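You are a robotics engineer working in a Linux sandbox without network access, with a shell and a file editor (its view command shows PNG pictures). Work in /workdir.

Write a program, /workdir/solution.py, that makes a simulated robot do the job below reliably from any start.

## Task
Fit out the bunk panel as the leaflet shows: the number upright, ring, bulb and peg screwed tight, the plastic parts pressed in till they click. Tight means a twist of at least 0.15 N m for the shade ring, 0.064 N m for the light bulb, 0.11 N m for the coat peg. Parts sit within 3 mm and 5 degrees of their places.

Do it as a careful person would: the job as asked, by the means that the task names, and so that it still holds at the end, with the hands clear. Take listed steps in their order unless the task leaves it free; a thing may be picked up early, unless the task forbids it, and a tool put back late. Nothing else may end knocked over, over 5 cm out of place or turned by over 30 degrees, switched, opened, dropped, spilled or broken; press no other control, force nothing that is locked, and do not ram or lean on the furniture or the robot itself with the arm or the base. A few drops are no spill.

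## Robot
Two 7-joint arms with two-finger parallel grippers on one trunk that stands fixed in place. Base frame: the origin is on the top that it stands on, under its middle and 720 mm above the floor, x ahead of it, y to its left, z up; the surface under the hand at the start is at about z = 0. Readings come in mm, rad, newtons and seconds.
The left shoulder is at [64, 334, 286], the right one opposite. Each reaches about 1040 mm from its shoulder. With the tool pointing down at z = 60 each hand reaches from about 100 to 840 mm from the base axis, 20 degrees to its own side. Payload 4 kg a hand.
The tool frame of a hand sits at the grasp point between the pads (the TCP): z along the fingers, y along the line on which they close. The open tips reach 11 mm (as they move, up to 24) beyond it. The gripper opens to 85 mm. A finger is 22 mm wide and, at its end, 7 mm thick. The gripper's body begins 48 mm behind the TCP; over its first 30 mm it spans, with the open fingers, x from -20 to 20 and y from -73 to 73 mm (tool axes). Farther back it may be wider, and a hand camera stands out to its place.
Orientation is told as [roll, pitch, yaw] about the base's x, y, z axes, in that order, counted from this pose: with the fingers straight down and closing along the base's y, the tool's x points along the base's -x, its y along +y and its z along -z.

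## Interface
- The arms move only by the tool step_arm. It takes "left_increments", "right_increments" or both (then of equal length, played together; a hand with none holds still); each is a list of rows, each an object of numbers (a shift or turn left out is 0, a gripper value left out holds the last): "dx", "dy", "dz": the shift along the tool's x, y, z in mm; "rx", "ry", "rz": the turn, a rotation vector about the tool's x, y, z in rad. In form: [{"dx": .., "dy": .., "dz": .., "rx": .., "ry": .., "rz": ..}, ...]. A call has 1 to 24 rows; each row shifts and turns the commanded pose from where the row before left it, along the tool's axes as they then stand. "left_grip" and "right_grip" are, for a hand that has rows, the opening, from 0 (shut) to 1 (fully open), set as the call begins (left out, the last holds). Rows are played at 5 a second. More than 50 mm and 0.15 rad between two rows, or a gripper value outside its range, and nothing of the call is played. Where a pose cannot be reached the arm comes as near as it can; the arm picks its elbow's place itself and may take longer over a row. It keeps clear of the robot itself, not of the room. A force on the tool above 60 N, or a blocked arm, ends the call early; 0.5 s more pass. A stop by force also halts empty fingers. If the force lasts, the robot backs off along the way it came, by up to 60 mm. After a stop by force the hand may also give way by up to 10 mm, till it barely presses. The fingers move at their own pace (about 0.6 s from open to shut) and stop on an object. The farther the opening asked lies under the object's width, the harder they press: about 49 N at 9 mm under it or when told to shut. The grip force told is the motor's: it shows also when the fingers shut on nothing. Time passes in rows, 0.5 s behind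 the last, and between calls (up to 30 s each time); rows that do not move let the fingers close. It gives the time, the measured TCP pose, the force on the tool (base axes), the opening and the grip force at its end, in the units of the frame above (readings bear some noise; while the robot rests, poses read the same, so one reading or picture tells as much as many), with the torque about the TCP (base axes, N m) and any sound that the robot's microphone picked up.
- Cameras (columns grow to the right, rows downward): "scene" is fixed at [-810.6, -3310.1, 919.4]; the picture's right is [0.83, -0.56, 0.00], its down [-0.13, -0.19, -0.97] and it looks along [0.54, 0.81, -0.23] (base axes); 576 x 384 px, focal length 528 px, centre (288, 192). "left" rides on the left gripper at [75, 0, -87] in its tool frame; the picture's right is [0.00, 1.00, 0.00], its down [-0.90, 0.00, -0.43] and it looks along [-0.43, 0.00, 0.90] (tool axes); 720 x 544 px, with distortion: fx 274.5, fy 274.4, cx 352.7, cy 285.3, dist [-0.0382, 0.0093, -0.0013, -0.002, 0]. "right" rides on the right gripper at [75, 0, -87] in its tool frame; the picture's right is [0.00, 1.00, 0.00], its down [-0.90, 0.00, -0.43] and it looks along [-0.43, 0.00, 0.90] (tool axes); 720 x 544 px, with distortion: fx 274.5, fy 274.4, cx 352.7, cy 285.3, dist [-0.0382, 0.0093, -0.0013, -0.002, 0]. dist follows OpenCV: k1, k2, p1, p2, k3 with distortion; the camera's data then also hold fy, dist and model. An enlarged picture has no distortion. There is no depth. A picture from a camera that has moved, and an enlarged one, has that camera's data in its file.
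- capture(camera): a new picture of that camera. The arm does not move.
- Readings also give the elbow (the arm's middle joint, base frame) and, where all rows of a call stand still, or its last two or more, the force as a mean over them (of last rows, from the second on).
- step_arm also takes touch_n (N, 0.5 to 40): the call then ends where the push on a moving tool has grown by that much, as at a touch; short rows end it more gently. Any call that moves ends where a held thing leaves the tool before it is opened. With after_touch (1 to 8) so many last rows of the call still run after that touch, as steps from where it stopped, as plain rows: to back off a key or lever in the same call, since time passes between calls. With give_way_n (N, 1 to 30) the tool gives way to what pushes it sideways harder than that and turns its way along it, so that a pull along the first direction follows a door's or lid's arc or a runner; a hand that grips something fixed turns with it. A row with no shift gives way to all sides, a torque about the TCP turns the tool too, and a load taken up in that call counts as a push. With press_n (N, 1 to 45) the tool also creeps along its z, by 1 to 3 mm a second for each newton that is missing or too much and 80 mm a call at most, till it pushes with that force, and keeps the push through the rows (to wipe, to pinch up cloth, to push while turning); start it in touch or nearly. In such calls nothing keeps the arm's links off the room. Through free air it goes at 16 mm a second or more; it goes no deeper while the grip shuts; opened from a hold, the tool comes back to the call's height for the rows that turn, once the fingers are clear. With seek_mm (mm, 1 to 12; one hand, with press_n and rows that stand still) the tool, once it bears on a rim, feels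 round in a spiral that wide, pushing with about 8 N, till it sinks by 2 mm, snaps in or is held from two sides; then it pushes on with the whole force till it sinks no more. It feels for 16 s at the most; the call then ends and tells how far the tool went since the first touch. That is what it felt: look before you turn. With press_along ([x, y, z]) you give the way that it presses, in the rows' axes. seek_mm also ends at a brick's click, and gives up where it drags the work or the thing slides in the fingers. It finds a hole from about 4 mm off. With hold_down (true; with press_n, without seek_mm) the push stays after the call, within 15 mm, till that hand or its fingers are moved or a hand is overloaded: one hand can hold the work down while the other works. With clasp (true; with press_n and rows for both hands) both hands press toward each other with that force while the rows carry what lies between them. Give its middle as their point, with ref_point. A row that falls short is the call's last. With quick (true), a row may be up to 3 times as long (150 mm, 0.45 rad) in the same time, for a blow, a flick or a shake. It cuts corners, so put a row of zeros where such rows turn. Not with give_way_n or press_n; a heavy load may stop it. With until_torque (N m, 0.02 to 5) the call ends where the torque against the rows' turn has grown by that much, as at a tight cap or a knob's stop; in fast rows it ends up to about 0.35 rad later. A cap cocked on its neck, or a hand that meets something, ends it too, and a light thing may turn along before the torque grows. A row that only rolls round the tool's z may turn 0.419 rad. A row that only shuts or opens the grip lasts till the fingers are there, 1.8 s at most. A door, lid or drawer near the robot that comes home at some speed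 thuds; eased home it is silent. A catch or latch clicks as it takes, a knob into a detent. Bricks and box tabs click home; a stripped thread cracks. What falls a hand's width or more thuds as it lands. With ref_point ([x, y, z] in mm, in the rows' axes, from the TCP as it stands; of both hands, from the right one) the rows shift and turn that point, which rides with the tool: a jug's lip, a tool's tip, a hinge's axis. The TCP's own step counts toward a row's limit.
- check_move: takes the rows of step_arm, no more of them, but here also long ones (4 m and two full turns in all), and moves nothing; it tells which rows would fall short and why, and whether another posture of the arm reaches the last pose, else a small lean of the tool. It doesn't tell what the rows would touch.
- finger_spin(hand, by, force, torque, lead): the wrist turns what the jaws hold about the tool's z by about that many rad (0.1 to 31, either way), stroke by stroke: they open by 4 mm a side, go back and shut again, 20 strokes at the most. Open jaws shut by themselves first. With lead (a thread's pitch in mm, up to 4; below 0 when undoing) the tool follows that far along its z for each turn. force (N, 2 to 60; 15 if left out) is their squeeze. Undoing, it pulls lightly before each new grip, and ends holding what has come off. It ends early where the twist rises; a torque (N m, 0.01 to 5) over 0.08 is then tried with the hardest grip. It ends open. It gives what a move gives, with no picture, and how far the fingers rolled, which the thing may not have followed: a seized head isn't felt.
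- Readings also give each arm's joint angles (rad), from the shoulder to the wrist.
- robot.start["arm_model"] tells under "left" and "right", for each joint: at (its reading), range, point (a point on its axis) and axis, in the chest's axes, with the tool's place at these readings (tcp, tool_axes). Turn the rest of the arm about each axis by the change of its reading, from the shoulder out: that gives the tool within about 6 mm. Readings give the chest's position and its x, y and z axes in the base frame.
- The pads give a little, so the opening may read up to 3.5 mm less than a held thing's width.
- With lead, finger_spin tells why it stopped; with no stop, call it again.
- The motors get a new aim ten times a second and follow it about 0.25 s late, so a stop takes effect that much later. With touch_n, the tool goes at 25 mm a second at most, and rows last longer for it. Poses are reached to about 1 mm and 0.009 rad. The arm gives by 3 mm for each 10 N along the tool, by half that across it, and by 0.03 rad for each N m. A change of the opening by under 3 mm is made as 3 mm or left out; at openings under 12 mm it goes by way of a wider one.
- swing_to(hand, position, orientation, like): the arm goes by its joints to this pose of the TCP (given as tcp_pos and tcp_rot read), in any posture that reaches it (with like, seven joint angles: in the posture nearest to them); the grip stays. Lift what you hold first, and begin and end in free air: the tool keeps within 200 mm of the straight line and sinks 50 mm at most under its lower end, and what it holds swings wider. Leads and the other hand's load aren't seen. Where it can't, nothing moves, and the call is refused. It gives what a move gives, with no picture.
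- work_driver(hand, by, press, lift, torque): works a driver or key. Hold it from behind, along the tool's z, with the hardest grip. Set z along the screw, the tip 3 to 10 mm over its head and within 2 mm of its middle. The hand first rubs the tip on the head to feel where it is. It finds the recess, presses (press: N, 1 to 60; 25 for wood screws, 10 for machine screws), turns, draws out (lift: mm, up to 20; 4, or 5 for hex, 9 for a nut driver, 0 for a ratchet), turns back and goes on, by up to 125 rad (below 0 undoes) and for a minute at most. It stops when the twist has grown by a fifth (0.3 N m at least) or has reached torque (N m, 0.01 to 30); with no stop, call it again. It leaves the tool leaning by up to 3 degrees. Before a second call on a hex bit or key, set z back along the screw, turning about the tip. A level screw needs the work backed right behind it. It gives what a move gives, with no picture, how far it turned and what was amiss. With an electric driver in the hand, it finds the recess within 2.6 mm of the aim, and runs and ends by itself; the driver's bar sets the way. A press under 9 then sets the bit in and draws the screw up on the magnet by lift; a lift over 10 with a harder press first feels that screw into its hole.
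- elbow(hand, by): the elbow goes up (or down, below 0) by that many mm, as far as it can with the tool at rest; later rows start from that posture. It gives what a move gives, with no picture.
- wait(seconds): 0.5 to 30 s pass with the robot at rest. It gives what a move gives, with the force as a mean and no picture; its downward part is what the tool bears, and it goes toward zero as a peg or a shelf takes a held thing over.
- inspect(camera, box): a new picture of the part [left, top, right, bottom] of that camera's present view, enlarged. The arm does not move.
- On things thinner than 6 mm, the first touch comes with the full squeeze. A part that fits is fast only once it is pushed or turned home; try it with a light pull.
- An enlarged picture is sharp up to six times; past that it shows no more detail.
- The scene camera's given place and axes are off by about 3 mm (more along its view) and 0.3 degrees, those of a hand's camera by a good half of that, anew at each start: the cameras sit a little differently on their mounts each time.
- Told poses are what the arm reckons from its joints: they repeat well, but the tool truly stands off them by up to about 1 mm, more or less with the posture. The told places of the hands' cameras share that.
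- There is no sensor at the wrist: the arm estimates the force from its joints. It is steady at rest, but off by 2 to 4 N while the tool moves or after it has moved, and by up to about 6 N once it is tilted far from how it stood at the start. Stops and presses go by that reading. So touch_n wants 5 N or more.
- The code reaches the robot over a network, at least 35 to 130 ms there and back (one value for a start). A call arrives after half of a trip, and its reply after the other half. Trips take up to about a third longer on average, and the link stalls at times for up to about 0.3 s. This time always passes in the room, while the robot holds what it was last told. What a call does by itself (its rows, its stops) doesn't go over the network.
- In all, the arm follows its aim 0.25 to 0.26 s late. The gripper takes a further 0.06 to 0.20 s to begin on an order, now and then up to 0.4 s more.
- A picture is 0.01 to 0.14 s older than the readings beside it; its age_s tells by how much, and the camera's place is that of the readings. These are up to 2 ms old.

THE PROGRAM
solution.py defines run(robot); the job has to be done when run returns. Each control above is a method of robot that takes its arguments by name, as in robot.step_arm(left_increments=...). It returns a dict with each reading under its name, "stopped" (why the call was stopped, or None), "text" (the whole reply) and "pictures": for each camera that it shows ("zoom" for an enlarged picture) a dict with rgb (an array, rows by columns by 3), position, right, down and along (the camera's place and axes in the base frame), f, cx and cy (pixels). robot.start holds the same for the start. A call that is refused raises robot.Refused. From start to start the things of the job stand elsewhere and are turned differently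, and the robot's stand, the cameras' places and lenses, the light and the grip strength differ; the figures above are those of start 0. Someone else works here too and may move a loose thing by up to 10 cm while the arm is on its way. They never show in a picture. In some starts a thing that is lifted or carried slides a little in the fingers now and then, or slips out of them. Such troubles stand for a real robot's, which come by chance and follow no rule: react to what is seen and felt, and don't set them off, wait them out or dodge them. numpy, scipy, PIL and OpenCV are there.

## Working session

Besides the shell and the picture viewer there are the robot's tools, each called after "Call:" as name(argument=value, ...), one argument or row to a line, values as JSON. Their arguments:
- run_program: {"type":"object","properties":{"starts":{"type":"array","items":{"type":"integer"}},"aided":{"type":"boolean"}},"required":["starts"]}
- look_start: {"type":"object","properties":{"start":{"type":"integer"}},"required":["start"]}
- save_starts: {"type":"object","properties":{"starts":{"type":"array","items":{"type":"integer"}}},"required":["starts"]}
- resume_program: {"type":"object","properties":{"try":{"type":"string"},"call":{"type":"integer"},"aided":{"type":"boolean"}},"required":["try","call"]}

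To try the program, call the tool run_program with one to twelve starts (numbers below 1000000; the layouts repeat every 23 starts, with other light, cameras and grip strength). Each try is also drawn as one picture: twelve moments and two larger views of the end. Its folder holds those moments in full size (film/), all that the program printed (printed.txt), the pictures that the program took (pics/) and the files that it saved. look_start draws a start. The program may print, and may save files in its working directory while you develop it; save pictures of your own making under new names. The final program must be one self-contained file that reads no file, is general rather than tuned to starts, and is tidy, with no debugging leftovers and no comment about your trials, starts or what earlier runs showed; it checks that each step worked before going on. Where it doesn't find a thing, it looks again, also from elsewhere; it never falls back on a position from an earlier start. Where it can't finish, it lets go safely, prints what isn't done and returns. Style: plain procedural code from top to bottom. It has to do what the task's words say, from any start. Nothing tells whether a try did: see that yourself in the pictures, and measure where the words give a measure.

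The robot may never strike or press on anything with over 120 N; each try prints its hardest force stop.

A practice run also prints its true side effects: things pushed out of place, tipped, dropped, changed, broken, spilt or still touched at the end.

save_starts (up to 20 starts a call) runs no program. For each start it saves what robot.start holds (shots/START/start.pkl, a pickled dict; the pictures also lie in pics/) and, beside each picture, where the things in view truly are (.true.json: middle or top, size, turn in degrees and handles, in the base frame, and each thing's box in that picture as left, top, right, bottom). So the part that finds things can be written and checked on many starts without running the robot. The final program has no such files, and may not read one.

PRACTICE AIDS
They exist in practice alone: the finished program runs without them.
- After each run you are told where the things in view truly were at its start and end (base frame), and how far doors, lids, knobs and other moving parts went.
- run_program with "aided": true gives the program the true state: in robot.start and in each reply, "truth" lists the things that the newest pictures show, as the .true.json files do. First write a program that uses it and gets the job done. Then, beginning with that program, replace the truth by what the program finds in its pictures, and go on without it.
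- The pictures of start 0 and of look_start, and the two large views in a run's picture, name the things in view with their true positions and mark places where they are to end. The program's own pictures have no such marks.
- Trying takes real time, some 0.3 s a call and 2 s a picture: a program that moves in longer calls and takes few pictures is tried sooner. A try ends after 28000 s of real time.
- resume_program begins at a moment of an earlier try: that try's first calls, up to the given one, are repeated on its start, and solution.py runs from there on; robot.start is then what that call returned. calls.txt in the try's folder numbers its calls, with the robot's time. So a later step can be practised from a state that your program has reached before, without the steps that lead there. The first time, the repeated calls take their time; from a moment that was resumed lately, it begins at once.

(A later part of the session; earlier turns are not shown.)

```bash
cd /workdir; cat src/e_travel.py src/f_look.py
```

```text
# ---------------------------------------------------------------- keeping clear

PARKED = {hand: shift(300, side * 565, 330) @ turn(Z, -side * np.pi / 2) @ DOWN for hand, side in zip(HANDS, (1, -1))}


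@lru_cache(maxsize=None)
def hand_spheres(*gaps):
    """Spheres (x, y, z, radius) in the tool's frame that cover the hand at each of these openings."""
    half = [(0, 50, -68, 23), (0, 18, -68, 23), (0, 48, -90, 18), (58, 18, -158, 38)]
    half += [(-47, 10, z, 11.5) for z in (-88, -108)]
    for gap in gaps:
        tip, pad = tip_reach(gap), gap / 2
        half += [(x, pad + y, tip - 1, 1) for x in (-10, -3, 3, 10) for y in (1, 6)]
        half += [(x, pad + 3.5, tip - z, 3.5) for x in (-7.5, 0, 7.5) for z in (5, 12, 19, 26, 34)]
        half += [(0, pad + 8, tip - z, 7.5) for z in (14, 24, 34)]
        half += [(x, pad + 18, tip - 54, 17) for x in (-5, 5)]
    body = [(82, 0, -103, 30), (50, 0, -108, 25), (0, 0, -108, 44)] + [(0, 0, -z, 55) for z in (150, 190, 230, 270)]
    return np.vstack([half, np.array(half) * [1, -1, 1, 1], body])


def carried_spheres(job, hand):
    """Spheres in the tool's frame that cover the hand as it is, with what it holds."""
    spheres = hand_spheres(round(finger_gap(job, hand)))
    if job.held is None or job.held.hand != hand:
        return spheres
    outline = SHAPES[job.held.name].edges[:, 0]
    outline = apply(inverse(job.held.grip), outline[::len(outline) // 150 + 1])
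    return np.vstack([spheres, np.column_stack([outline, np.zeros(len(outline))])])


def clearance(job, centres, radii, skip=()):
    """The least room between these spheres and the things on the table, up to 40 mm."""
    least = 40.0
    for model, pose in [(FIXTURES, np.eye(4)), *scenery(job, *skip)]:
        local = (centres - pose[:3, 3]) @ pose[:3, :3]
        near = np.linalg.norm(local - model.middle, axis=1) - radii < model.radius + least
        for body in model.solids if near.any() else ():
            heights = (local[near] @ body.planes[:, :3].T + body.planes[:, 3]).max(axis=1)
            least = min(least, np.min(heights - radii[near]))
    return least


def scenery(job, *skip):
    """The models and poses of all the things whose places are known, but for these."""
    return [(SHAPES[name], pose) for name, pose in job.places.items() if name not in skip]


def other_hand(hand):
    return HANDS[1 - HANDS.index(hand)]


def arm_spheres(job, hand, tool, spheres, joints):
    """Centres and radii of spheres that cover the hand at this pose, and the arm behind it."""
    elbow, wrist = forward(job, hand, joints)[0], apply(tool, [0, 0, -HAND_LENGTH])
    arm = np.vstack([np.linspace(shoulder(job, hand), elbow, 7)[3:], np.linspace(elbow, wrist, 6)[1:]])
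    return np.vstack([apply(tool, spheres[:, :3]), arm]), np.r_[spheres[:, 3], np.full(len(arm), 60)]


def over_table(tool, spheres):
    return np.min(spheres[:, :3] @ tool[2, :3] - spheres[:, 3]) + tool[2, 3]


def room_at(job, hand, tool, spheres, skip=(), joints=None):
    """The room that hand and arm have with the tool at this pose; below 0 where they don't fit or reach."""
    if joints is None and over_table(tool, spheres) > 1:
        joints = posture(job, hand, tool)
    if joints is None or over_table(tool, spheres) <= 1:
        return -100.0
    centres, radii = arm_spheres(job, hand, tool, spheres, joints)
    parked, parked_radii = job.parked[other_hand(hand)]
    return min(clearance(job, centres, radii, skip), np.min(cdist(centres, parked) - radii[:, None] - parked_radii))


def straight_way(job, hand, joints, start, goal, spheres):
    """The joint angles at the end of a straight move, or None if it isn't clear."""
    last = follow(job, hand, joints, goal)
    if last is None:
        return None
    rooms = [room_at(job, hand, between(start, goal, share), spheres, joints=joints + share * (last - joints))
             for share in np.linspace(0, 1, int(distance(start, goal) / 20 + angle_between(start, goal) / 0.15) + 2)]
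    return last if min(rooms) >= min(12, rooms[0] - 1, rooms[-1] - 1) else None


def sweep(first, last):
    """About how far the hand goes in a swing between these postures."""
    return np.linalg.norm((last - first) * [700, 700, 350, 550, 250, 350, 100])


def swing_room(job, hand, joints, spheres):
    tool = forward(job, hand, joints)[1]
    room = min(room_at(job, hand, tool, spheres, joints=joints), over_table(tool, spheres))
    return room if np.all((tool[:3, 3] > [*TABLE_LOW - 100, 0]) & (tool[:3, 3] < [*TABLE_HIGH, 520])) else -100.0


def swing_route(job, hand, first, last, spheres, margin, tries):
    """Postures that lead from the first to the last by swings with this much room, or None.

    Where the direct swing isn't clear, random routes are grown from both ends till they meet.
    """
    ends = [(end, max(swing_room(job, hand, end, spheres), 1) - 1) for end in (first, last)]

    def farthest(start, aim):
        share, room, reached = 0.0, 10, start
        while share < 1:
            share = min(1.0, share + max(room, 6) / (sweep(start, aim) + 1))
            joints = start + share * (aim - start)
            room = swing_room(job, hand, joints, spheres)
            if room < min(margin, *(there + 0.04 * sweep(joints, end) for end, there in ends)):
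                return reached
            reached = joints
        return aim

    route, trees = [first, last] if farthest(first, last) is last else None, ([[first]], [[last]])
    for i in range(tries if route is None else 0):
        scatter = job.random.normal(size=7) * [0.4, 0.4, 0, 0.4, 0.8, 0.8, 0.5] * job.random.uniform(0.2, 1.5)
        aim = np.clip(first + job.random.beta(0.4, 0.4) * (last - first) + scatter, JOINT_LOW, JOINT_HIGH)
        for tree in trees[::1 if i % 2 else -1]:
            branch = min(tree, key=lambda branch: sweep(branch[-1], aim))
            aim = farthest(branch[-1], aim)
            if aim is not branch[-1]:
                tree.append(branch + [aim])
        if trees[0][-1][-1] is trees[1][-1][-1]:
            route = trees[0][-1] + trees[1][-1][-2::-1]
            break
    if route is None:
        return None
    short = [0]
    while short[-1] < len(route) - 1:
        short.append(next(k for k in range(len(route) - 1, 0, -1)
                          if k == short[-1] + 1 or farthest(route[short[-1]], route[k]) is route[k]))
    return [route[k] for k in short[1:]]


def swing_along(job, hand, route):
    """Swing through these postures, in arcs gentle enough for the robot to take as they are. Tells whether it did."""
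    for joints in route:
        path = np.array([forward(job, hand, on)[1][:3, 3] for on in np.linspace(joints_now(job, hand), joints, 20)])
        bulge = np.linalg.norm(path - np.linspace(path[0], path[-1], len(path)), axis=1).max()
        sag = min(path[0, 2], path[-1, 2]) - path[:, 2].min()
        stages = np.linspace(joints_now(job, hand), joints, int(np.sqrt(max(bulge / 150, sag / 30))) + 2)
        if not all(swing(job, hand, stage) for stage in stages[1:]):
            return False
    return True


def raised(job, hand, pose, height):
    """The pose lifted to this height, and drawn toward the shoulder if the arm's reach asks for it."""
    pose = shift(z=max(0.0, height - pose[2, 3])) @ pose
    inward = unit((shoulder(job, hand) - apply(pose, [0, 0, -HAND_LENGTH])) * [1, 1, 0])
    for pull in (0, 50, 100, 170, -50):
        if posture(job, hand, shift(*(pull * inward)) @ pose) is not None:
            return shift(*(pull * inward)) @ pose
    return pose


def go(job, hand, goal, **options):
    """A straight move that has to get through."""
    for slack in (0.2, 2.0):
        if distance(tool_pose(job, hand), goal) > slack or angle_between(tool_pose(job, hand), goal) > slack / 70:
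            through(move(job, hand, goal, **options), hand)
    if distance(tool_pose(job, hand), goal) > 8:
        raise Trouble(f"the {hand} arm did not get there")


def lowest(job, hand, tool, spheres, margin):
    """The least height at which the tool, turned as it is, has this much room at its place."""
    tool = shift(z=margin - over_table(tool, spheres)) @ tool
    while tool[2, 3] < 420:
        lack = margin - room_at(job, hand, tool, spheres)
        if lack < 1:
            return tool[2, 3]
        tool = shift(z=np.clip(lack, 8, 60)) @ tool
    return np.inf


def low_way(job, hand, goal, spheres, margin):
    """Tool poses that lead round things, or just over them, to the goal. None if there is no such way."""
    start, joints = tool_pose(job, hand), joints_now(job, hand)
    last, way = posture(job, hand, goal, joints), (goal[:3, 3] - start[:3, 3]) * [1, 1, 0]
    count = int(max(np.linalg.norm(way) / 25, np.abs(last - joints).max() / 0.13)) + 2
    lanes = np.arange(-6, 7)
    poses = np.empty((count, len(lanes), 4, 4))
    for i, share in enumerate(np.linspace(0, 1, count)):
        turned = start if i == 0 else goal if i == count - 1 else forward(job, hand, joints + share * (last - joints))[1]
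        for k, lane in enumerate(lanes):
            poses[i, k] = turned
            poses[i, k, :3, 3] = start[:3, 3] + share * way + 30 * lane * unit(np.cross(Z, way))
            in_reach = abs(lane) <= min(i, count - 1 - i)
            poses[i, k, 2, 3] = lowest(job, hand, poses[i, k], spheres, margin) if in_reach else np.inf
    change = np.abs(lanes[:, None] - lanes)
    change = np.where(change > 1, np.inf, 12.0 * change)
    totals = [poses[0, :, 2, 3]]
    for heights in poses[1:, :, 2, 3]:
        totals.append(heights + (totals[-1] + change).min(axis=1))
    if totals[-1].min() == np.inf:
        return None
    chosen = [totals[-1].argmin()]
    for total in totals[-2::-1]:
        chosen.insert(0, (total + change[chosen[0]]).argmin())
    path, steps = poses[np.arange(count), chosen], np.abs(np.arange(count)[:, None] - np.arange(count))
    path[:, 2, 3] = (np.maximum(path[:, 2, 3], np.r_[start[2, 3], np.zeros(count - 2), goal[2, 3]])
                     - 25 * np.maximum(steps - 1, 0)).max(axis=1)
    return path


def creep(job, hand, goal, margin=14):
    """Bring the tool to a pose by a low way with this much room. Tells whether there was one.

    The elbow drifts aside as the tool turns, so the way is split into legs and the elbow raised between them.
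    """
    spheres, joints = carried_spheres(job, hand), joints_now(job, hand)
    path, legs = low_way(job, hand, goal, spheres, margin), [[]]
    if path is None:
        return False
    for pose in path:
        joints = follow(job, hand, joints, pose)
        if joints is None or room_at(job, hand, pose, spheres, joints=joints) < margin / 2:
            return False
        legs[-1].append(pose)
        upright = follow(job, hand, joints, pose, elbow_up=True) if abs(joints[2]) > 0.4 else None
        if upright is not None:
            joints = upright
            legs.append([])
    legs[-1].append(goal)
    for leg in legs:
        if leg is not legs[0]:
            through(call(job, "elbow", hand=hand, by=300), hand)
        steps = zip([tool_pose(job, hand), *leg], leg)
        through(play(job, hand, [row for a, b in steps for row in rows_between(a, b, 36)]), hand)
    go(job, hand, goal)
    return True


def fly(job, hand, goal, height, margin=18, tries=0):
    """Rise toward this height, swing over with this much room and come down to a pose. Tells whether there was a way."""
    spheres = carried_spheres(job, hand)

    def highest(pose, joints):
        for level in np.arange(height, pose[2, 3], -30):
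            up = raised(job, hand, pose, level)
            there = straight_way(job, hand, joints, pose, up, spheres)
            if there is not None and room_at(job, hand, up, spheres, joints=there) > margin:
                return up, there
        return pose, joints

    up, first = highest(tool_pose(job, hand), joints_now(job, hand))
    _, last = highest(goal, posture(job, hand, goal, first if job.held else None))
    route = swing_route(job, hand, first, last, spheres, margin, tries)
    if route is None:
        return False
    go(job, hand, up)
    if not swing_along(job, hand, route):
        return False
    go(job, hand, goal)
    return True


def travel(job, hand, goal):
    """Bring the tool to this pose by a clear way, with the other arm parked. A held part is carried low."""
    other = other_hand(hand)
    if goal is not PARKED[hand] and distance(tool_pose(job, other), PARKED[other]) > 20:
        travel(job, other, PARKED[other])
    start, joints, laden = tool_pose(job, hand), joints_now(job, hand), job.held is not None and job.held.hand == hand
    wanted = posture(job, hand, goal, joints if laden else None)
    if wanted is None:
        raise Trouble(f"the {hand} arm does not reach")
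    if np.abs(wanted - joints).max() < 1.0 and not (laden and distance(start, goal) > 40):
        last = straight_way(job, hand, joints, start, goal, carried_spheres(job, hand))
        if last is not None and (laden or np.abs(wanted - last).max() < 0.3):
            return go(job, hand, goal)
    if not (laden and creep(job, hand, goal)
            or any(fly(job, hand, goal, height) for height in (0, 70, 100, 130, 170, 220, 280, 340))
            or any(fly(job, hand, goal, height, margin, 600) for height, margin in ((130, 18), (100, 12), (0, 7)))
            or creep(job, hand, goal)):
        raise Trouble(f"no clear way for the {hand} arm")


# ---------------------------------------------------------------- looking round

FOUND, SURE = 0.1, 0.25
IN_BLOCK = {"ledge": shift(0, 50, 4), BRACKETS[0]: shift(-70, -42, 4), BRACKETS[1]: shift(10, -42, 4)}
STEADY = np.array([3, 3, 1.0, 0.003, 0.003, 0.03])


def sight_line(heading, elevation):
    return np.array([np.cos(heading) * np.cos(elevation), np.sin(heading) * np.cos(elevation), np.sin(elevation)])


def viewpoints(job, name, point, directions, span, hands=HANDS):
    """New hands and tool poses that see a thing at this point from `span` mm off, the best first."""
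    options, around = [], point + circle(18, 0, corners=6)
    for rank, direction in enumerate(directions):
        eye = point + span * direction
        blocked = np.any([hidden(eye, around, model.solids, pose, 0.0)
                          for model, pose in [(FIXTURES, np.eye(4)), *scenery(job, name)]], axis=0).mean()
        facing = shift(*eye) @ turn(np.cross(Z, direction), 1 / np.sinc(np.arccos(direction[2]) / np.pi))
        for hand, roll in product(hands, np.radians(np.arange(0, 360, 30))):
            tool = facing @ turn(Z, roll) @ DOWN @ shift(*-job.mount[hand][:3, 3])
            if room_at(job, hand, tool, hand_spheres(85)) > 25:
                effort = np.abs(posture(job, hand, tool) - joints_now(job, hand)) @ [3, 2, 1, 2, 1, 1, 0.5]
                same = any(np.linalg.norm(earlier - eye) < 0.37 * span for earlier in job.eyes[-2:])
                options.append((effort + 0.3 * rank + 25 * blocked + 20 * same, hand, tool))
    return [option[1:] for option in sorted(options, key=lambda option: option[0])]


def look_at(job, name, point, directions, span, margin):
    """A picture of what lies within `margin` mm of a point, from one of these directions."""
    for hand, tool in viewpoints(job, name, point, directions, span)[:1]:
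        travel(job, hand, tool)
        return take_picture(job, hand, point[None], margin)
    raise Trouble(f"no place to look at the {name} from")


def survey(job, x=300):
    """Pictures of the whole table."""
    pictures = []
    for hand in HANDS:
        for y in (45, 305, 565):
            tool = PARKED[hand].copy()
            tool[:2, 3] = x, np.sign(tool[1, 3]) * y
            if room_at(job, hand, tool, hand_spheres(85)) > 25:
                travel(job, hand, tool)
                pictures.append(take_picture(job, hand))
    return pictures


def sighting(job, picture):
    """Points on the panel's edges and the pixels at which a picture shows them, or None."""
    panel, others, spread = SHAPES["panel"], scenery(job, "panel"), np.array([4, 4, 3, 0.01, 0.01, 0.01])
    guesses = [shift(*offset) @ job.places["panel"] for offset in (0 * X, 7 * X, -7 * X, 7 * Y, -7 * Y)]
    pose, agreement = leading([measure(panel, guess, [picture], spread, others, reach=7.0) for guess in guesses], 1)[0]
    points = visible_edges(panel, pose, picture, others)[0][::4]
    if agreement < 0.65 or len(points) < 60:
        return None
    return SimpleNamespace(picture=picture, points=points, pixels=project(picture, apply(pose, points)),
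                           noise=0.3 * np.sqrt(len(points)) * picture.f / 250)


def calibrate(job, pictures):
    """Work out how the hands' cameras sit on their mounts, from views of the panel."""
    sightings, rough = list(filter(None, (sighting(job, picture) for picture in pictures))), job.places["panel"]

    def poses(values):
        errors = {hand: nudge(step * [1.5, 1.5, 1.5, 0.003, 0.003, 0.003])
                  for hand, step in zip(HANDS, values[:12].reshape(2, 6))}
        return errors, shift(*(rough[:2, 3] + values[12:14])) @ turn(Z, heading_of(rough) + values[14] / 100)

    def misfit(values):
        errors, panel = poses(values)
        misses = [values[:12], 0.1 * values[12:]]
        for seen in sightings:
            view = SimpleNamespace(pose=seen.picture.told @ errors[seen.picture.hand], f=seen.picture.f,
                                   centre=seen.picture.centre)
            misses.append((project(view, apply(panel, seen.points)) - seen.pixels).ravel() / seen.noise)
        return np.concatenate(misses)

    job.camera_error, job.places["panel"] = poses(least_squares(misfit, np.zeros(15)).x)
    for picture in pictures:
        picture.pose = picture.told @ job.camera_error[picture.hand]


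def calibration_views(job, hand):
    """Two pictures of the panel with the hand turned round in between."""
    directions = [Z] + [sight_line(heading, 1.3) for heading in (np.pi, np.pi / 2, -np.pi / 2)]
    tools = [tool for _, tool in viewpoints(job, "panel", job.places["panel"][:3, 3], directions, 280, [hand])]
    pictures = []
    for tool in tools[:1] + [tool for tool in tools if angle_between(tool, tools[0]) > 2.5][:1]:
        travel(job, hand, tool)
        pictures.append(take_picture(job, hand, apply(job.places["panel"], SHAPES["panel"].corners)))
    return pictures


def free_spots(pictures):
    """Points where these pictures show bare table all round."""
    spots = []
    for x in range(160, 560, 60):
        for y in range(-600, 601, 60):
            for picture in pictures:
                pixels = project(picture, np.vstack([circle(radius, 0, x, y) for radius in (25, 50)])).astype(int)
                if np.all((pixels >= 0) & (pixels < picture.rgb.shape[1::-1])) and \
                        picture.colours["table"][pixels[:, 1], pixels[:, 0]].mean() > 0.9:
                    spots.append((x, y))
                    break
    return spots


def nearest_twin(name, pose, like):
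    """Of the poses that look the same as this one, the nearest to `like`."""
    symmetry = SHAPES[name].symmetry
    twins = [pose @ turn(Z, 2 * np.pi * i / symmetry) for i in range(symmetry)]
    if name in MODULES:
        twins += [twin @ END_FOR_END for twin in twins]
    return min(twins, key=lambda twin: angle_between(twin, like))


def confirmed(job, name, pose, pictures):
    """The pose measured anew if these pictures show the thing about there, else None."""
    model, others = SHAPES[name], scenery(job, name)
    pose, agreement = measure(model, pose, pictures, STEADY, others)
    contrast = colour_contrast(model, pose, colour_views(model, pictures, others, level=1.0))
    return pose if agreement + min(contrast, 0.3) > 0.65 else None


def locate(job, name, pictures):
    """Search pictures for a thing and note its place. Tells whether it was found."""
    pose = None
    if name in IN_BLOCK and "block" in job.places:
        pose = confirmed(job, name, job.places["block"] @ IN_BLOCK[name], pictures)
    if pose is None:
        spots = list(product(range(150, 700, 100), range(-500, 501, 100))) if name == "leaflet" else None
        pose, score = search(SHAPES[name], pictures, scenery(job, name), spots)
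        if score < FOUND:
            return False
    job.places[name] = pose
    return True


def stock_block(job, pictures):
    """See which way round the block stands, and note the parts in its slots."""
    views = colour_views(SHAPES["ledge"], pictures, scenery(job), level=1.0)
    job.places["block"] = max((job.places["block"] @ turn(Z, yaw) for yaw in (0, np.pi)),
                              key=lambda side: colour_contrast(SHAPES["ledge"], side @ IN_BLOCK["ledge"], views))
    for name, slot in IN_BLOCK.items():
        pose = confirmed(job, name, job.places["block"] @ slot, pictures)
        job.places[name] = job.places["block"] @ slot if pose is None else pose


def first_look(job):
    """Park both arms, survey the table, calibrate the cameras and find everything."""
    for hand in sorted(HANDS, key=lambda hand: -abs(tool_pose(job, hand)[1, 3])):
        go(job, hand, raised(job, hand, tool_pose(job, hand), 340))
        travel(job, hand, PARKED[hand])
    pictures = []
    for x in (300, 230, 370):
        pictures += survey(job, x)
        if all([locate(job, name, pictures) for name in ("leaflet", "panel", "block")][:2]):
            break
    else:
        raise Trouble("the panel was not found")
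    for hand in HANDS:
        pictures += calibration_views(job, hand)
    for _ in range(2):
        calibrate(job, pictures)
    if locate(job, "block", pictures):
        stock_block(job, pictures)
    for name in SHAPES:
        if name not in job.places:
            locate(job, name, pictures)
    job.spots = free_spots(pictures)


# ---------------------------------------------------------------- reading marks

def face_shades(picture, pose, points):
    pixels = project(picture, apply(pose, points)).astype(np.float32)
    return cv2.remap(cv2.GaussianBlur(picture.rgb, (0, 0), 1.0), pixels, None, cv2.INTER_LINEAR)


def face_grid(half_x, half_y, z):
    x, y = np.meshgrid(np.arange(-half_x, half_x + 0.1, 0.5), np.arange(-half_y, half_y + 0.1, 0.5))
    return np.dstack([x, y, np.full(x.shape, z)])


def turned_by_number(pose, picture):
    """The tile's pose with its y pointing up the number, or None if the number can't be read."""
    grid = face_grid(15, 15, 23)
    figure = np.zeros(grid.shape[:2], np.float32)
    cv2.fillPoly(figure, [np.rint(2 * SEVEN[:, :2] + 30).astype(np.int32)], 1)
    poses = [pose @ turn(Z, i * np.pi / 2) for i in range(4)]
    likeness = [np.corrcoef(face_shades(picture, p, grid)[..., 1].ravel(), figure.ravel())[0, 1] for p in poses]
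    return poses[np.argmax(likeness)] if max(likeness) > 0.6 else None


def turned_by_face(pose, picture):
    """The module's pose with its z toward the marked end, or None if neither end shows well."""
    for end in (pose, pose @ END_FOR_END):
        if unit(picture.pose[:3, 3] - apply(end, 30 * Z)) @ end[:3, 2] > 0.45:
            shades = np.log(face_shades(picture, end, face_grid(7, 11, 30)) + 25)
            shades -= cv2.GaussianBlur(shades, (0, 0), 5)
            roughness = np.percentile(np.abs(shades).max(axis=2), 97)
            return end if roughness > 0.4 else end @ END_FOR_END
    return None


def leaning_in_stand(job, pose, picture):
    """The bulb's pose with the globe where it is and, if the stand is under it, the cap in the stand's hole."""
    stand, agreement = measure(SHAPES["stand"], job.places["stand"], [picture], STEADY, scenery(job, "stand"))
    globe = apply(pose, GLOBE_AT)
    axis = unit(globe - apply(stand if agreement > 0.55 else job.places["stand"], 14.5 * Z))
    return about(globe, turn(np.cross(pose[:3, 2], axis))) @ pose if axis[2] > 0.95 else pose


def turned_by_plug(pose, picture):
    """The upright holder's pose turned as its square plug is, or None if the plug doesn't show well."""
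    def sharpness(pose):
        points, normals, _ = visible_edges(SHAPES["holder"], pose, picture, ())
        low = points[:, 2] < 13
        pixels = project(picture, apply(pose, points[low]))
        strength = edge_strength(picture, pixels, normals[low], np.arange(-1.0, 2.0)).max(axis=1) if low.any() else 0
        return np.sum(strength / (strength + 15)) / (low.sum() + 3)

    poses = [pose @ turn(Z, yaw) for yaw in np.radians(np.arange(-45, 45))]
    scores = np.convolve(np.tile([sharpness(p) for p in poses], 3), np.hanning(7) / 3, "same")[90:180]
    return poses[scores.argmax()] if scores.max() > np.median(scores) + 0.12 else None
```

```bash
cd /workdir; cat src/g_plan.py
```

```text
# ---------------------------------------------------------------- choosing grips

def sides(count, width, point, first=0.0, skew=0.0):
    """Frames at this point whose y is a line on which the fingers can close, each with the part's width there."""
    return [(shift(*point) @ turn(Z, first + 2 * np.pi * i / count) @ turn(X, skew), width) for i in range(count)]


def gripping(depth, tips, fitting_sides, other_sides=(), leans=(0,)):
    """How a part is held.

    The pads bear round the point of one of the sides, with their tips up to `depth` past it. To be
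    fitted, the part is held from above at one of these leans, with the tips at the height `tips`.
    """
    return SimpleNamespace(depth=depth, tips=tips, sides=fitting_sides, leans=np.radians(leans),
                           all_sides=[*fitting_sides, *other_sides])


QUARTER = np.pi / 2
PLATE_LEANS = (0, -15, 15, -30, 30)
GRIPPING = {
    "holder": gripping(10, 26, sides(ROUND, 26, 36 * Z)),
    "shade": gripping(9, 4, sides(ROUND, 58.4, 12.5 * Z)),
    "ring": gripping(9, 13.5, sides(ROUND, 36.6, 13 * Z)),
    "bulb": gripping(14, 33, sides(ROUND, 45, GLOBE_AT),
                     sides(ROUND, 45, GLOBE_AT, skew=0.5) + sides(ROUND, 45, GLOBE_AT, skew=-0.5)),
    "frame": gripping(5, 9.5, sides(2, 4.4, (BAY_PITCH / 2, 0, 15), QUARTER)),
    **{name: gripping(8, 19, sides(2, 32, 15 * Z), sides(2, 24, 15 * Z, QUARTER) + sides(2, 30, 15 * Z, skew=QUARTER)
                      + sides(2, 30, 15 * Z, skew=-QUARTER)) for name in MODULES},
    "cover": gripping(4, 3, sides(2, 58, 7 * Z)),
    "peg": gripping(9, 23, sides(ROUND, 30, 32 * Z)),
    "tile": gripping(7, 14.5, sides(4, 36, 17.5 * Z)),
    **{name: gripping(10, 46, sides(2, 9, (0, 2, 55), QUARTER), sides(2, 64, (0, 2, 9)), PLATE_LEANS) for name in BRACKETS},
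    "ledge": gripping(10, 48, sides(2, 9, 57 * Z), leans=PLATE_LEANS),
}


def seating(at, z, turns):
    """Where a part sits on the panel, in all its ways round."""
    return [shift(*at, z) @ turn(Z, 2 * np.pi * i / turns) for i in range(turns)]


SEATS = {
    "holder": seating(LAMP_AT, 10, 4),
    "shade": seating(LAMP_AT, 32, ROUND),
    "ring": seating(LAMP_AT, 34, ROUND),
    "bulb": seating(LAMP_AT, 38, ROUND),
    "frame": seating(FRAME_AT, 10, 2),
    **{name: seating((FRAME_AT[0] + i * BAY_PITCH, FRAME_AT[1]), 14, 2) for i, name in enumerate(MODULES, -1)},
    "cover": seating(FRAME_AT, 27, 2),
    "peg": seating(STUD_AT, 24, ROUND),
    "tile": seating(TILE_AT, 12, 1),
    **{name: seating((side * SLOT_X, SLOT_Y), 9, 1) for side, name in zip((-1, 1), BRACKETS)},
    "ledge": seating((0, SLOT_Y + 18), 24, 1),
}
# How high over its seat a part stands on the start of its thread, the pitch, and the twist (N m) to end with.
THREADS = {"ring": SimpleNamespace(start=6.5, pitch=2.0, twist=0.25),
           "bulb": SimpleNamespace(start=8.4, pitch=2.8, twist=0.1),
           "peg": SimpleNamespace(start=3.5, pitch=1.0, twist=0.17)}
STEEPEST = np.radians(61)
APPROACH = 65.0


def tilt(pose):
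    return np.arccos(np.clip(pose[2, 2], -1, 1))


def lean_of(tool):
    return np.pi - tilt(tool)


def base_pose(job, base):
    return np.eye(4) if base is None else job.places[base]


def seats_for(job, name):
    """The poses on the panel that are right for a part."""
    return SEATS[name][:1 if name == "frame" and name in job.read else None]


def grip_pose(side, lean, depth, width):
    """The tool's pose in the part's frame."""
    return side @ turn(Y, lean) @ DOWN @ shift(z=depth - tip_reach(width))


def awkwardness(job, hand, tool, gaps, name):
    """How tight a squeeze it is to bring the tool here along its z; infinite where it can't be done."""
    spheres, back = hand_spheres(*(round(gap) for gap in gaps)), tool @ shift(z=-APPROACH)
    in_bays = name == "frame" and gaps[0] < 10
    room = room_at(job, hand, tool, spheres, [name, "panel"] if in_bays else [name])
    if room < 1.5 or room_at(job, hand, back, spheres, [name]) < 8:
        return np.inf
    joints, before = posture(job, hand, tool), posture(job, hand, back)
    if np.abs(joints - before).max() > 1.2 or room_at(job, hand, between(tool, back, 0.4), spheres, [name]) < 2:
        return np.inf
    if room_at(job, hand, shift(z=30) @ tool, spheres, [name]) < 2:
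        return np.inf
    strain = np.maximum(0, np.maximum(JOINT_LOW + 0.35 - joints, joints - JOINT_HIGH + 0.35)).sum()
    return 8 / (room + 1) + 2 * strain + 0.15 * abs(joints[6])


def taking(job, name, pose, hand, grip, width):
    """One way to take a part, with its cost."""
    tool = pose @ grip
    cost, opening = min((awkwardness(job, hand, tool, (width, width + spare), name) + 9 / spare - 0.5, width + spare)
                        for spare in (16, 9))
    here, there = tool_pose(job, hand), tool @ shift(z=-APPROACH)
    cost += min(1.5, distance(here, there) / 100 + 2 * angle_between(here, there)) + job.setbacks * job.random.random()
    return SimpleNamespace(hand=hand, grip=grip, width=width, opening=opening, cost=cost,
                           joints=posture(job, hand, tool))


def bound_for(job, plan, base, seat, cost):
    """A way to take a part and bring it to this pose on a base.

    The less the joints turn on the way, the better. A wrist that has to bend through straight is worst.
    """
    there = posture(job, plan.hand, base_pose(job, base) @ seat @ plan.grip, plan.joints)
    if there is None:
        cost = np.inf
    else:
        cost += 0.15 * np.linalg.norm(there - plan.joints) ** 1.5 + 4 * (there[5] * plan.joints[5] < 0.1)
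    return SimpleNamespace(**{**vars(plan), "base": base, "seat": seat, "cost": cost})


def plan_fitting(job, name, pose):
    """The best way to take an upright part from this pose straight to its seat, or None."""
    how, plans, seatings = GRIPPING[name], [], {}
    for hand, (side, width), lean in product(HANDS, how.sides, how.leans) if tilt(pose) < 0.2 else ():
        grip = grip_pose(side, lean, side[2, 3] - how.tips, width)
        plan = taking(job, name, pose, hand, grip, width)
        for seat in seats_for(job, name) if plan.cost < np.inf else ():
            tool = job.places["panel"] @ seat @ grip
            key = hand, lean, *np.rint(tool[:2, 0] * 20)
            if key not in seatings:
                seatings[key] = awkwardness(job, hand, tool, (width, width + 9), name)
            if seatings[key] < np.inf:
                plans.append(bound_for(job, plan, "panel", seat, plan.cost + seatings[key] + 7 * abs(lean)))
    return min((plan for plan in plans if plan.cost < np.inf), key=lambda plan: plan.cost, default=None)


def reaches(job, hand, spot):
    """Whether this hand can come straight down on a spot."""
    return all(any(posture(job, hand, shift(*spot, z) @ turn(Z, yaw) @ DOWN) is not None for yaw in (0, np.pi))
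               for z in (20, 80))


def staging_places(job, name, pose, rest):
    """Where a part could be set down in this rest: the name of a base and a pose on it, the nearest first."""
    yaws = [turn(Z, yaw) for yaw in np.radians(np.arange(0, 360, 30))]
    if name == "bulb" and tilt(rest) < 0.1:
        return [("stand", yaw @ rest) for yaw in yaws if "stand" in job.places]
    goal, reach = (job.places["panel"] @ SEATS[name][0])[:2, 3], SHAPES[name].radius + 25
    spots = [spot for spot in job.spots if clearance(job, np.array([[*spot, 15]]), np.array([reach]), [name]) > 0]
    fitters = [hand for hand in HANDS if reaches(job, hand, goal)]
    spots.sort(key=lambda spot: np.linalg.norm(spot - pose[:2, 3]) + 0.7 * np.linalg.norm(spot - goal)
               + 60 * job.setbacks * job.random.random()
               + 1000 * (tilt(pose) < 0.2 and not any(reaches(job, hand, spot) for hand in fitters)))
    return [(None, shift(*spot) @ yaw @ rest) for spot in spots[:40] for yaw in yaws]


def takings(job, name, pose):
    """All the ways in which a part at this pose can be taken."""
    how, plans = GRIPPING[name], []
    slope = max(0.13, min(abs((pose @ side)[2, 1]) for side, _ in how.all_sides) + 0.05)
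    for rank, (side, width) in enumerate(how.all_sides):
        for hand, lean in product(HANDS, np.radians(np.arange(-180, 180, 15))):
            tool = pose @ grip_pose(side, lean, 0, width)
            if abs(tool[2, 1]) > slope or lean_of(tool) > STEEPEST or posture(job, hand, tool) is None:
                continue
            for share in (1, 0.7, 0.4, 0) if rank < len(how.sides) or name not in BRACKETS else (-0.65,):
                plan = taking(job, name, pose, hand, grip_pose(side, lean, how.depth * share, width), width)
                plan.cost += 1.5 * (1 - share) + lean_of(tool) ** 2 + (rank >= len(how.sides))
                plans.append(plan)
    return [plan for plan in plans if plan.cost < np.inf]


def stagings(job, name, pose, plans, rest):
    """Ways to take a part by one of these plans and set it down in this rest, roughly the best first."""
    turns = SHAPES[name].symmetry if tilt(rest) > 0.1 else 1
    twins = [turn(Z, 2 * np.pi * i / turns) for i in range(turns)]
    options = [(plan.cost + lean_of(rest @ twin @ plan.grip) ** 2 + 3 * abs((rest @ twin @ plan.grip)[2, 1]), plan, twin)
               for plan in plans for twin in twins if lean_of(rest @ twin @ plan.grip) < STEEPEST]
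    places = staging_places(job, name, pose, rest)
    ways = [(cost + k / 60, i, k) for i, (cost, _, _) in enumerate(options) for k in range(len(places))]
    for cost, i, k in sorted(ways)[:20000]:
        (_, plan, twin), (base, seat) = options[i], places[k]
        tool = base_pose(job, base) @ seat @ twin @ plan.grip
        cost += awkwardness(job, plan.hand, tool, (plan.width, plan.width + 18), name)
        if cost < np.inf:
            yield bound_for(job, plan, base, seat @ twin, cost)


def plan_staging(job, name, pose):
    """A way to stand a part where it can be taken for fitting, or else to lay it where it can be stood up."""
    plans = takings(job, name, pose)
    for rest in sorted((rest for rest in SHAPES[name].rests if tilt(rest) < tilt(pose) + 0.3), key=tilt):
        ways, tried = stagings(job, name, pose, plans, rest), set()
        for _ in range(3):
            for plan in sorted(islice(ways, 300), key=lambda plan: plan.cost):
                goal = base_pose(job, plan.base) @ plan.seat
                key = tuple(np.rint(np.r_[goal[:2, 3] / 10, goal[:2, 2] * 5, goal[:2, 0] * 5 * (SHAPES[name].symmetry < 4)]))
                if key not in tried and len(tried) < 25 and leads_on(job, name, pose, goal):
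                    return plan
                tried.add(key)
    return None


def leads_on(job, name, pose, goal):
    """Whether a part at `goal` is a step nearer to being fitted than at `pose`."""
    if tilt(goal) < 0.1:
        return plan_fitting(job, name, goal) is not None
    if tilt(goal) < tilt(pose) - 0.3:
        return True
    upright = min(SHAPES[name].rests, key=tilt)
    plans = [plan for plan in takings(job, name, goal) if plan.cost < 5]
    return next(stagings(job, name, goal, plans, upright), None) is not None
```

```bash
cd /workdir; cat src/h_handle.py
```

```text
# ---------------------------------------------------------------- finding a part again

def level_at(job, point):
    """The height of the top on which a loose part at this point lies."""
    for base, half, top in (("panel", (150, 100), PANEL_TOP), ("block", (122, 72), 18.0)):
        if base in job.places and np.all(np.abs(apply(inverse(job.places[base]), point)[:2]) < half):
            return top
    return 0.0


def settled(job, name, pose):
    """The pose let down on the top under the part, if it seems to rest on that."""
    model = SHAPES[name]
    gap = apply(pose, model.corners)[:, 2].min() - level_at(job, apply(pose, model.middle))
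    return shift(z=-gap) @ pose if abs(gap) < 2.5 else pose


def in_seat(job, name):
    """Whether a part stands sunk in its seat, some way at least."""
    pose, seat = job.places[name], job.places["panel"] @ SEATS[name][0]
    return (tilt(pose) < 0.2 and np.linalg.norm((pose - seat)[:2, 3]) < 5
            and pose[2, 3] < seat[2, 3] + sunk(job, name, seat) - 4)


def note_place(job, name, pose):
    """Note where a thing is. The fitted parts go with the panel."""
    for rider in job.fitted if name == "panel" else ():
        job.places[rider] = pose @ inverse(job.places[name]) @ job.places[rider]
    job.places[name] = pose


def seen_again(job, name, picture):
    """Measure a thing near its known place. Tells whether it is still there."""
    model, old, others = SHAPES[name], job.places[name], scenery(job, name)
    middle, guesses = apply(old, model.middle), [old]
    if name not in IN_BLOCK or tilt(old) > 0.2:
        guesses.append(search(model, [picture], others, [middle[:2]], level_at(job, middle))[0])
    pose, agreement = max((measure(model, settled(job, name, guess), [picture], STEADY, others, reach=5.0)
                           for guess in guesses if guess is not None), key=lambda entry: entry[1])
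    there = agreement > 0.55 and np.linalg.norm(apply(pose, model.middle) - middle) < 30
    if there:
        job.places[name] = nearest_twin(name, pose, old)
    return there


def best_match(job, name, pictures):
    """Where views from several sides show a thing, lying anyhow or standing in its seat. Gives a pose and a score."""
    model, others = SHAPES[name], scenery(job, name, *(job.fitted if name == "panel" else ()))
    found = [search(model, pictures, others)]
    if name in SEATS:
        seat = job.places["panel"] @ SEATS[name][0]
        guesses = [shift(z=z) @ seat for z in np.arange(0, sunk(job, name, seat), 5)]
        guesses += [job.places[name]] if name in job.places else []
        pose, score = search_in_space(model, pictures, others, guesses)
        found.append((pose, 0.85 * score))
    return leading(found, 1)[0]


def found_near(job, name, pose):
    """Look for a thing round this pose, from three sides. Tells whether it was found."""
    point = apply(pose, SHAPES[name].middle) * [1, 1, 0] + 30 * Z
    directions = [Z] + [sight_line(heading, 1.05) for heading in np.arange(8) * np.pi / 4]
    found, score = best_match(job, name, [look_at(job, name, point, directions, 270, 170) for _ in range(3)])
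    if score > SURE:
        note_place(job, name, nearest_twin(name, found, pose))
    return score > SURE


def find_again(job, name):
    """Look for a thing round its last known place, and failing that all over the table."""
    if name != "frame":
        job.read.discard(name)
    if name in job.places and found_near(job, name, job.places[name]):
        return
    for x in (300, 230, 370):
        pose, score = best_match(job, name, survey(job, x))
        if score > FOUND / 2 and found_near(job, name, pose):
            return
    raise Trouble(f"the {name} was not found")


def look_from_aside(job, name):
    """Learn from a low view which end of a module is its face, or how the holder's plug is turned."""
    pose = job.places[name]
    headings = np.arctan2(pose[1, 2], pose[0, 2]) + np.array([0, 0.4, -0.4] if name in MODULES else [0, 0.8, 1.6, 2.4])
    directions = [sight_line(heading + back, elevation) for elevation in (0.75, 0.87, 1.0)
                  for heading in headings for back in (0, np.pi)]
    picture = look_at(job, name, apply(pose, (15 if name in MODULES else 8) * Z), directions, 200, 50)
    if not seen_again(job, name, picture):
        return find_again(job, name)
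    turned = (turned_by_face if name in MODULES else turned_by_plug)(job.places[name], picture)
    if turned is not None:
        job.places[name] = turned
        job.read.add(name)


# ---------------------------------------------------------------- taking a part

def approach(job, name):
    """Bring a hand before a part, ready to take it. Gives the plan."""
    for _ in range(7):
        for needed in (name, "stand") if name == "bulb" else (name,):
            if needed not in job.places:
                find_again(job, needed)
        if name == "holder" and in_seat(job, name):
            job.places[name][:3, :3] = job.places["panel"][:3, :3]
            job.read.add(name)
        pose = job.places[name]
        unread = abs(pose[2, 2]) < 0.7 if name in MODULES else name == "holder" and tilt(pose) < 0.2
        if unread and name not in job.read:
            look_from_aside(job, name)
            continue
        plan = plan_fitting(job, name, pose) or plan_staging(job, name, pose)
        if plan is None:
            raise Trouble(f"no way to take the {name}")
        travel(job, plan.hand, pose @ plan.grip @ shift(z=-APPROACH))
        picture = take_picture(job, plan.hand, apply(pose, SHAPES[name].corners), 20)
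        if not seen_again(job, name, picture):
            find_again(job, name)
            continue
        found = job.places[name]
        if name == "tile" and tilt(found) < 0.2:
            found = turned_by_number(found, picture)
        if name in MODULES and abs(found[2, 2]) > 0.7:
            found = turned_by_face(found, picture)
        if name == "bulb" and tilt(found) < 0.3:
            found = leaning_in_stand(job, found, picture)
        if name == "holder" and max(tilt(pose), tilt(found)) < 0.2:
            found[:3, :3] = pose[:3, :3]
        if found is None:
            raise Trouble(f"the marks on the {name} could not be read")
        job.places[name] = found
        if distance(pose, found) < 8 and angle_between(pose, found) < 0.2:
            return plan
    raise Trouble(f"the {name} could not be lined up")


def back_off(job, hand):
    go(job, hand, tool_pose(job, hand) @ shift(z=-APPROACH), pace=15)


def holding(job):
    held = job.held
    return (held is not None and abs(finger_gap(job, held.hand) - held.width) < 2.5
            and job.readings[held.hand + "_grip_force"] > 4)


def held_pose(job):
    return tool_pose(job, job.held.hand) @ inverse(job.held.grip)


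def sunk(job, name, pose):
    """How far a part at this pose has to rise to come clear of other things."""
    outline = np.vstack([SHAPES[name].edges[:, 0], SHAPES[name].corners])
    points = apply(pose, np.vstack([outline, outline * Z]))
    return next((z for z in range(99) if clearance(job, points + (z + 1) * Z, np.zeros(len(points)), [name]) > 0.9), 0)


def lift(job, height):
    """Draw the held part straight up till it is this far clear."""
    hand = job.held.hand
    go(job, hand, shift(z=sunk(job, job.held.name, held_pose(job)) + height) @ tool_pose(job, hand), pace=8)


def take(job, name, plan):
    """Close the fingers on a part and lift it."""
    hand, pose = plan.hand, job.places[name]
    tool = pose @ plan.grip
    move(job, hand, tool @ shift(z=5 - APPROACH), opening=plan.opening)
    stopped = move(job, hand, tool, pace=5, touch_n=9)["stopped"]
    if not stopped:
        set_fingers(job, hand, plan.width - (6 if name == "bulb" else 12))
    if stopped or abs(finger_gap(job, hand) - plan.width) > 3.5:
        set_fingers(job, hand, plan.opening)
        go(job, hand, tool @ shift(z=-APPROACH), pace=15)
        raise Trouble(f"the fingers missed the {name}")
    job.held = SimpleNamespace(name=name, hand=hand, width=finger_gap(job, hand), origin=job.places.pop(name),
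                               grip=inverse(pose) @ tool_pose(job, hand))
    job.at_work = name
    lift(job, 20)


# ---------------------------------------------------------------- placing a part

IN_FINGERS = np.array([3, 0.5, 2.5, 0.02, 0.1, 0.02])


def still_held(job):
    if not holding(job):
        raise Trouble(f"the {job.held.name} slipped out")


def measure_held(job, picture):
    """Measure how the held part sits in the fingers, where it may have slid or swivelled."""
    held, others, found = job.held, scenery(job), []
    model, tool = SHAPES[held.name], tool_pose(job, held.hand)
    pads = apply(held_pose(job), GRIPPING[held.name].sides[0][0][:3, 3])
    for swivel, share in [(0.0, 0.4)] + [(0.2 * i, 1.0) for i in range(-3, 4)]:
        guess = about(pads, turn(tool[:3, 1], swivel)) @ held_pose(job)
        pose, agreement = measure(model, guess, [picture], IN_FINGERS * share, others, axes=tool, reach=7.0 * share)
        shown = visible_edges(model, pose, picture, others)[2].sum()
        found.append((pose, (agreement - 0.3 - 0.1 * (swivel != 0)) * shown))
    pose, evidence = leading(found, 1)[0]
    if evidence <= 0:
        raise Trouble(f"the {held.name} was not seen in the fingers")
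    held.grip = inverse(pose) @ tool


def assembly(job):
    """A model of the panel with the parts that are fitted."""
    parts = [(SHAPES[name], inverse(job.places["panel"]) @ job.places[name]) for name in ("panel", *job.fitted)]
    edges = [model.edges @ pose[:3, :3].T + np.outer([1, 0, 0, 0], pose[:3, 3]) for model, pose in parts]
    return SimpleNamespace(edges=np.vstack(edges), middle=SHAPES["panel"].middle,
                           solids=[solid(apply(pose, body.points)) for model, pose in parts for body in model.solids])


def measure_base(job, base, picture, slack):
    """Measure the panel or the stand, which may be about `slack` mm off its known place."""
    model, riders = (assembly(job), job.fitted) if base == "panel" else (SHAPES[base], [])
    others = scenery(job, base, *riders) + ([(SHAPES[job.held.name], held_pose(job))] if job.held else [])
    level = shift(*job.places[base][:2, 3]) @ turn(Z, heading_of(job.places[base]))
    spread = np.array([slack, slack, 0.8, 0.002, 0.002, slack / 200])
    pose, agreement = measure(model, level, [picture], spread, others, reach=1 + 2 * slack)
    if agreement < 0.45:
        job.doubted.add(base)
        raise Trouble(f"the {base} was not seen")
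    note_place(job, base, pose)


def line_up(job, base, seats, height):
    """Hold the part this high over one of its seats, as a picture shows both. Gives that seat's pose."""
    held = job.held

    def tool_for(seat):
        return shift(z=height) @ base_pose(job, base) @ seat @ held.grip

    seat = seats[0]
    for _ in range(4):
        travel(job, held.hand, tool_for(seat))
        still_held(job)
        corners = SHAPES[held.name].corners
        picture = take_picture(job, held.hand, np.vstack([apply(held_pose(job), corners),
                                                          apply(base_pose(job, base) @ seat, corners)]), 35)
        measure_held(job, picture)
        if base is not None:
            measure_base(job, base, take_picture(job, held.hand) if base == "panel" else picture, 4.0)
            measure_base(job, base, picture, 0.7)
        here = tool_pose(job, held.hand)
        seat = min(seats, key=lambda seat: angle_between(here, tool_for(seat))
                   + 10 * (posture(job, held.hand, tool_for(seat)) is None))
        if distance(here, tool_for(seat)) < 4 and angle_between(here, tool_for(seat)) < 0.08:
            return base_pose(job, base) @ seat
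    raise Trouble(f"the {held.name} could not be lined up")


def hover(job, goal, height):
    """Hold the part this high over its goal, as exactly as the arm can."""
    tool = shift(z=height) @ goal @ job.held.grip
    for slack in (0.2, 1.2):
        if distance(tool_pose(job, job.held.hand), tool) > slack:
            move(job, job.held.hand, tool, pace=4)


def height_over(job, goal):
    return held_pose(job)[2, 3] - goal[2, 3]


def lower(job, length):
    """Lower the held part by this much, or till it bears."""
    hand = job.held.hand
    move(job, hand, shift(z=-length) @ tool_pose(job, hand), pace=2.5, touch_n=7)


def press(job, hand, force, rows=6, **options):
    """Push straight down with this force."""
    along = tool_pose(job, hand)[:3, :3].T @ -Z
    play(job, hand, [{}] * rows, press_n=force, press_along=along.tolist(), **(options or {"give_way_n": 3}))


def bring_down(job, base, seats, height):
    """Bring the held part down to this height over one of its seats, or till it bears there. Gives that seat's pose.

    Where it sticks on the way or meets the rim of a hole, a light push or a search by feel lets it in.
    """
    held = job.held
    rim = max(sunk(job, held.name, base_pose(job, base) @ seats[0]), 4)
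    bearing = THREADS[held.name].start if held.name in THREADS and base == "panel" else max(height, 0)
    for askew in (0, 0, 4, -4, 8, -8) if held.name == "holder" and base else (0, 0, 0):
        goal = line_up(job, base, seats, rim + 8)
        hover(job, goal @ turn(Z, np.radians(askew)), rim + 2)
        lower(job, height_over(job, goal) - height)
        still_held(job)
        if rim > 6 and height_over(job, goal) > bearing + 2.5:
            press(job, held.hand, 12)
            if height_over(job, goal) > rim - 2.5:
                press(job, held.hand, 10, seek_mm=4)
            press(job, held.hand, 3, 4)
        if bearing - 6 < height_over(job, goal) < max(rim - 2.5, 6):
            return goal
        go(job, held.hand, shift(z=rim + 8 - height_over(job, goal)) @ tool_pose(job, held.hand), pace=5)
    raise Trouble(f"the {held.name} met something")


def let_go(job, spare):
    """Open the fingers, note where the part is left, and back off."""
    held = job.held
    job.places[held.name], job.held = held_pose(job), None
    set_fingers(job, held.hand, held.width + spare)
    back_off(job, held.hand)


def set_down(job, base, seat):
    """Stand or lay the held part at this pose on the stand or, with no base, on the table."""
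    name, goal = job.held.name, bring_down(job, base, [seat], -1)
    if height_over(job, goal) > 4:
        lower(job, height_over(job, goal) + 1)
    let_go(job, 18)
    job.places[name] = goal
```

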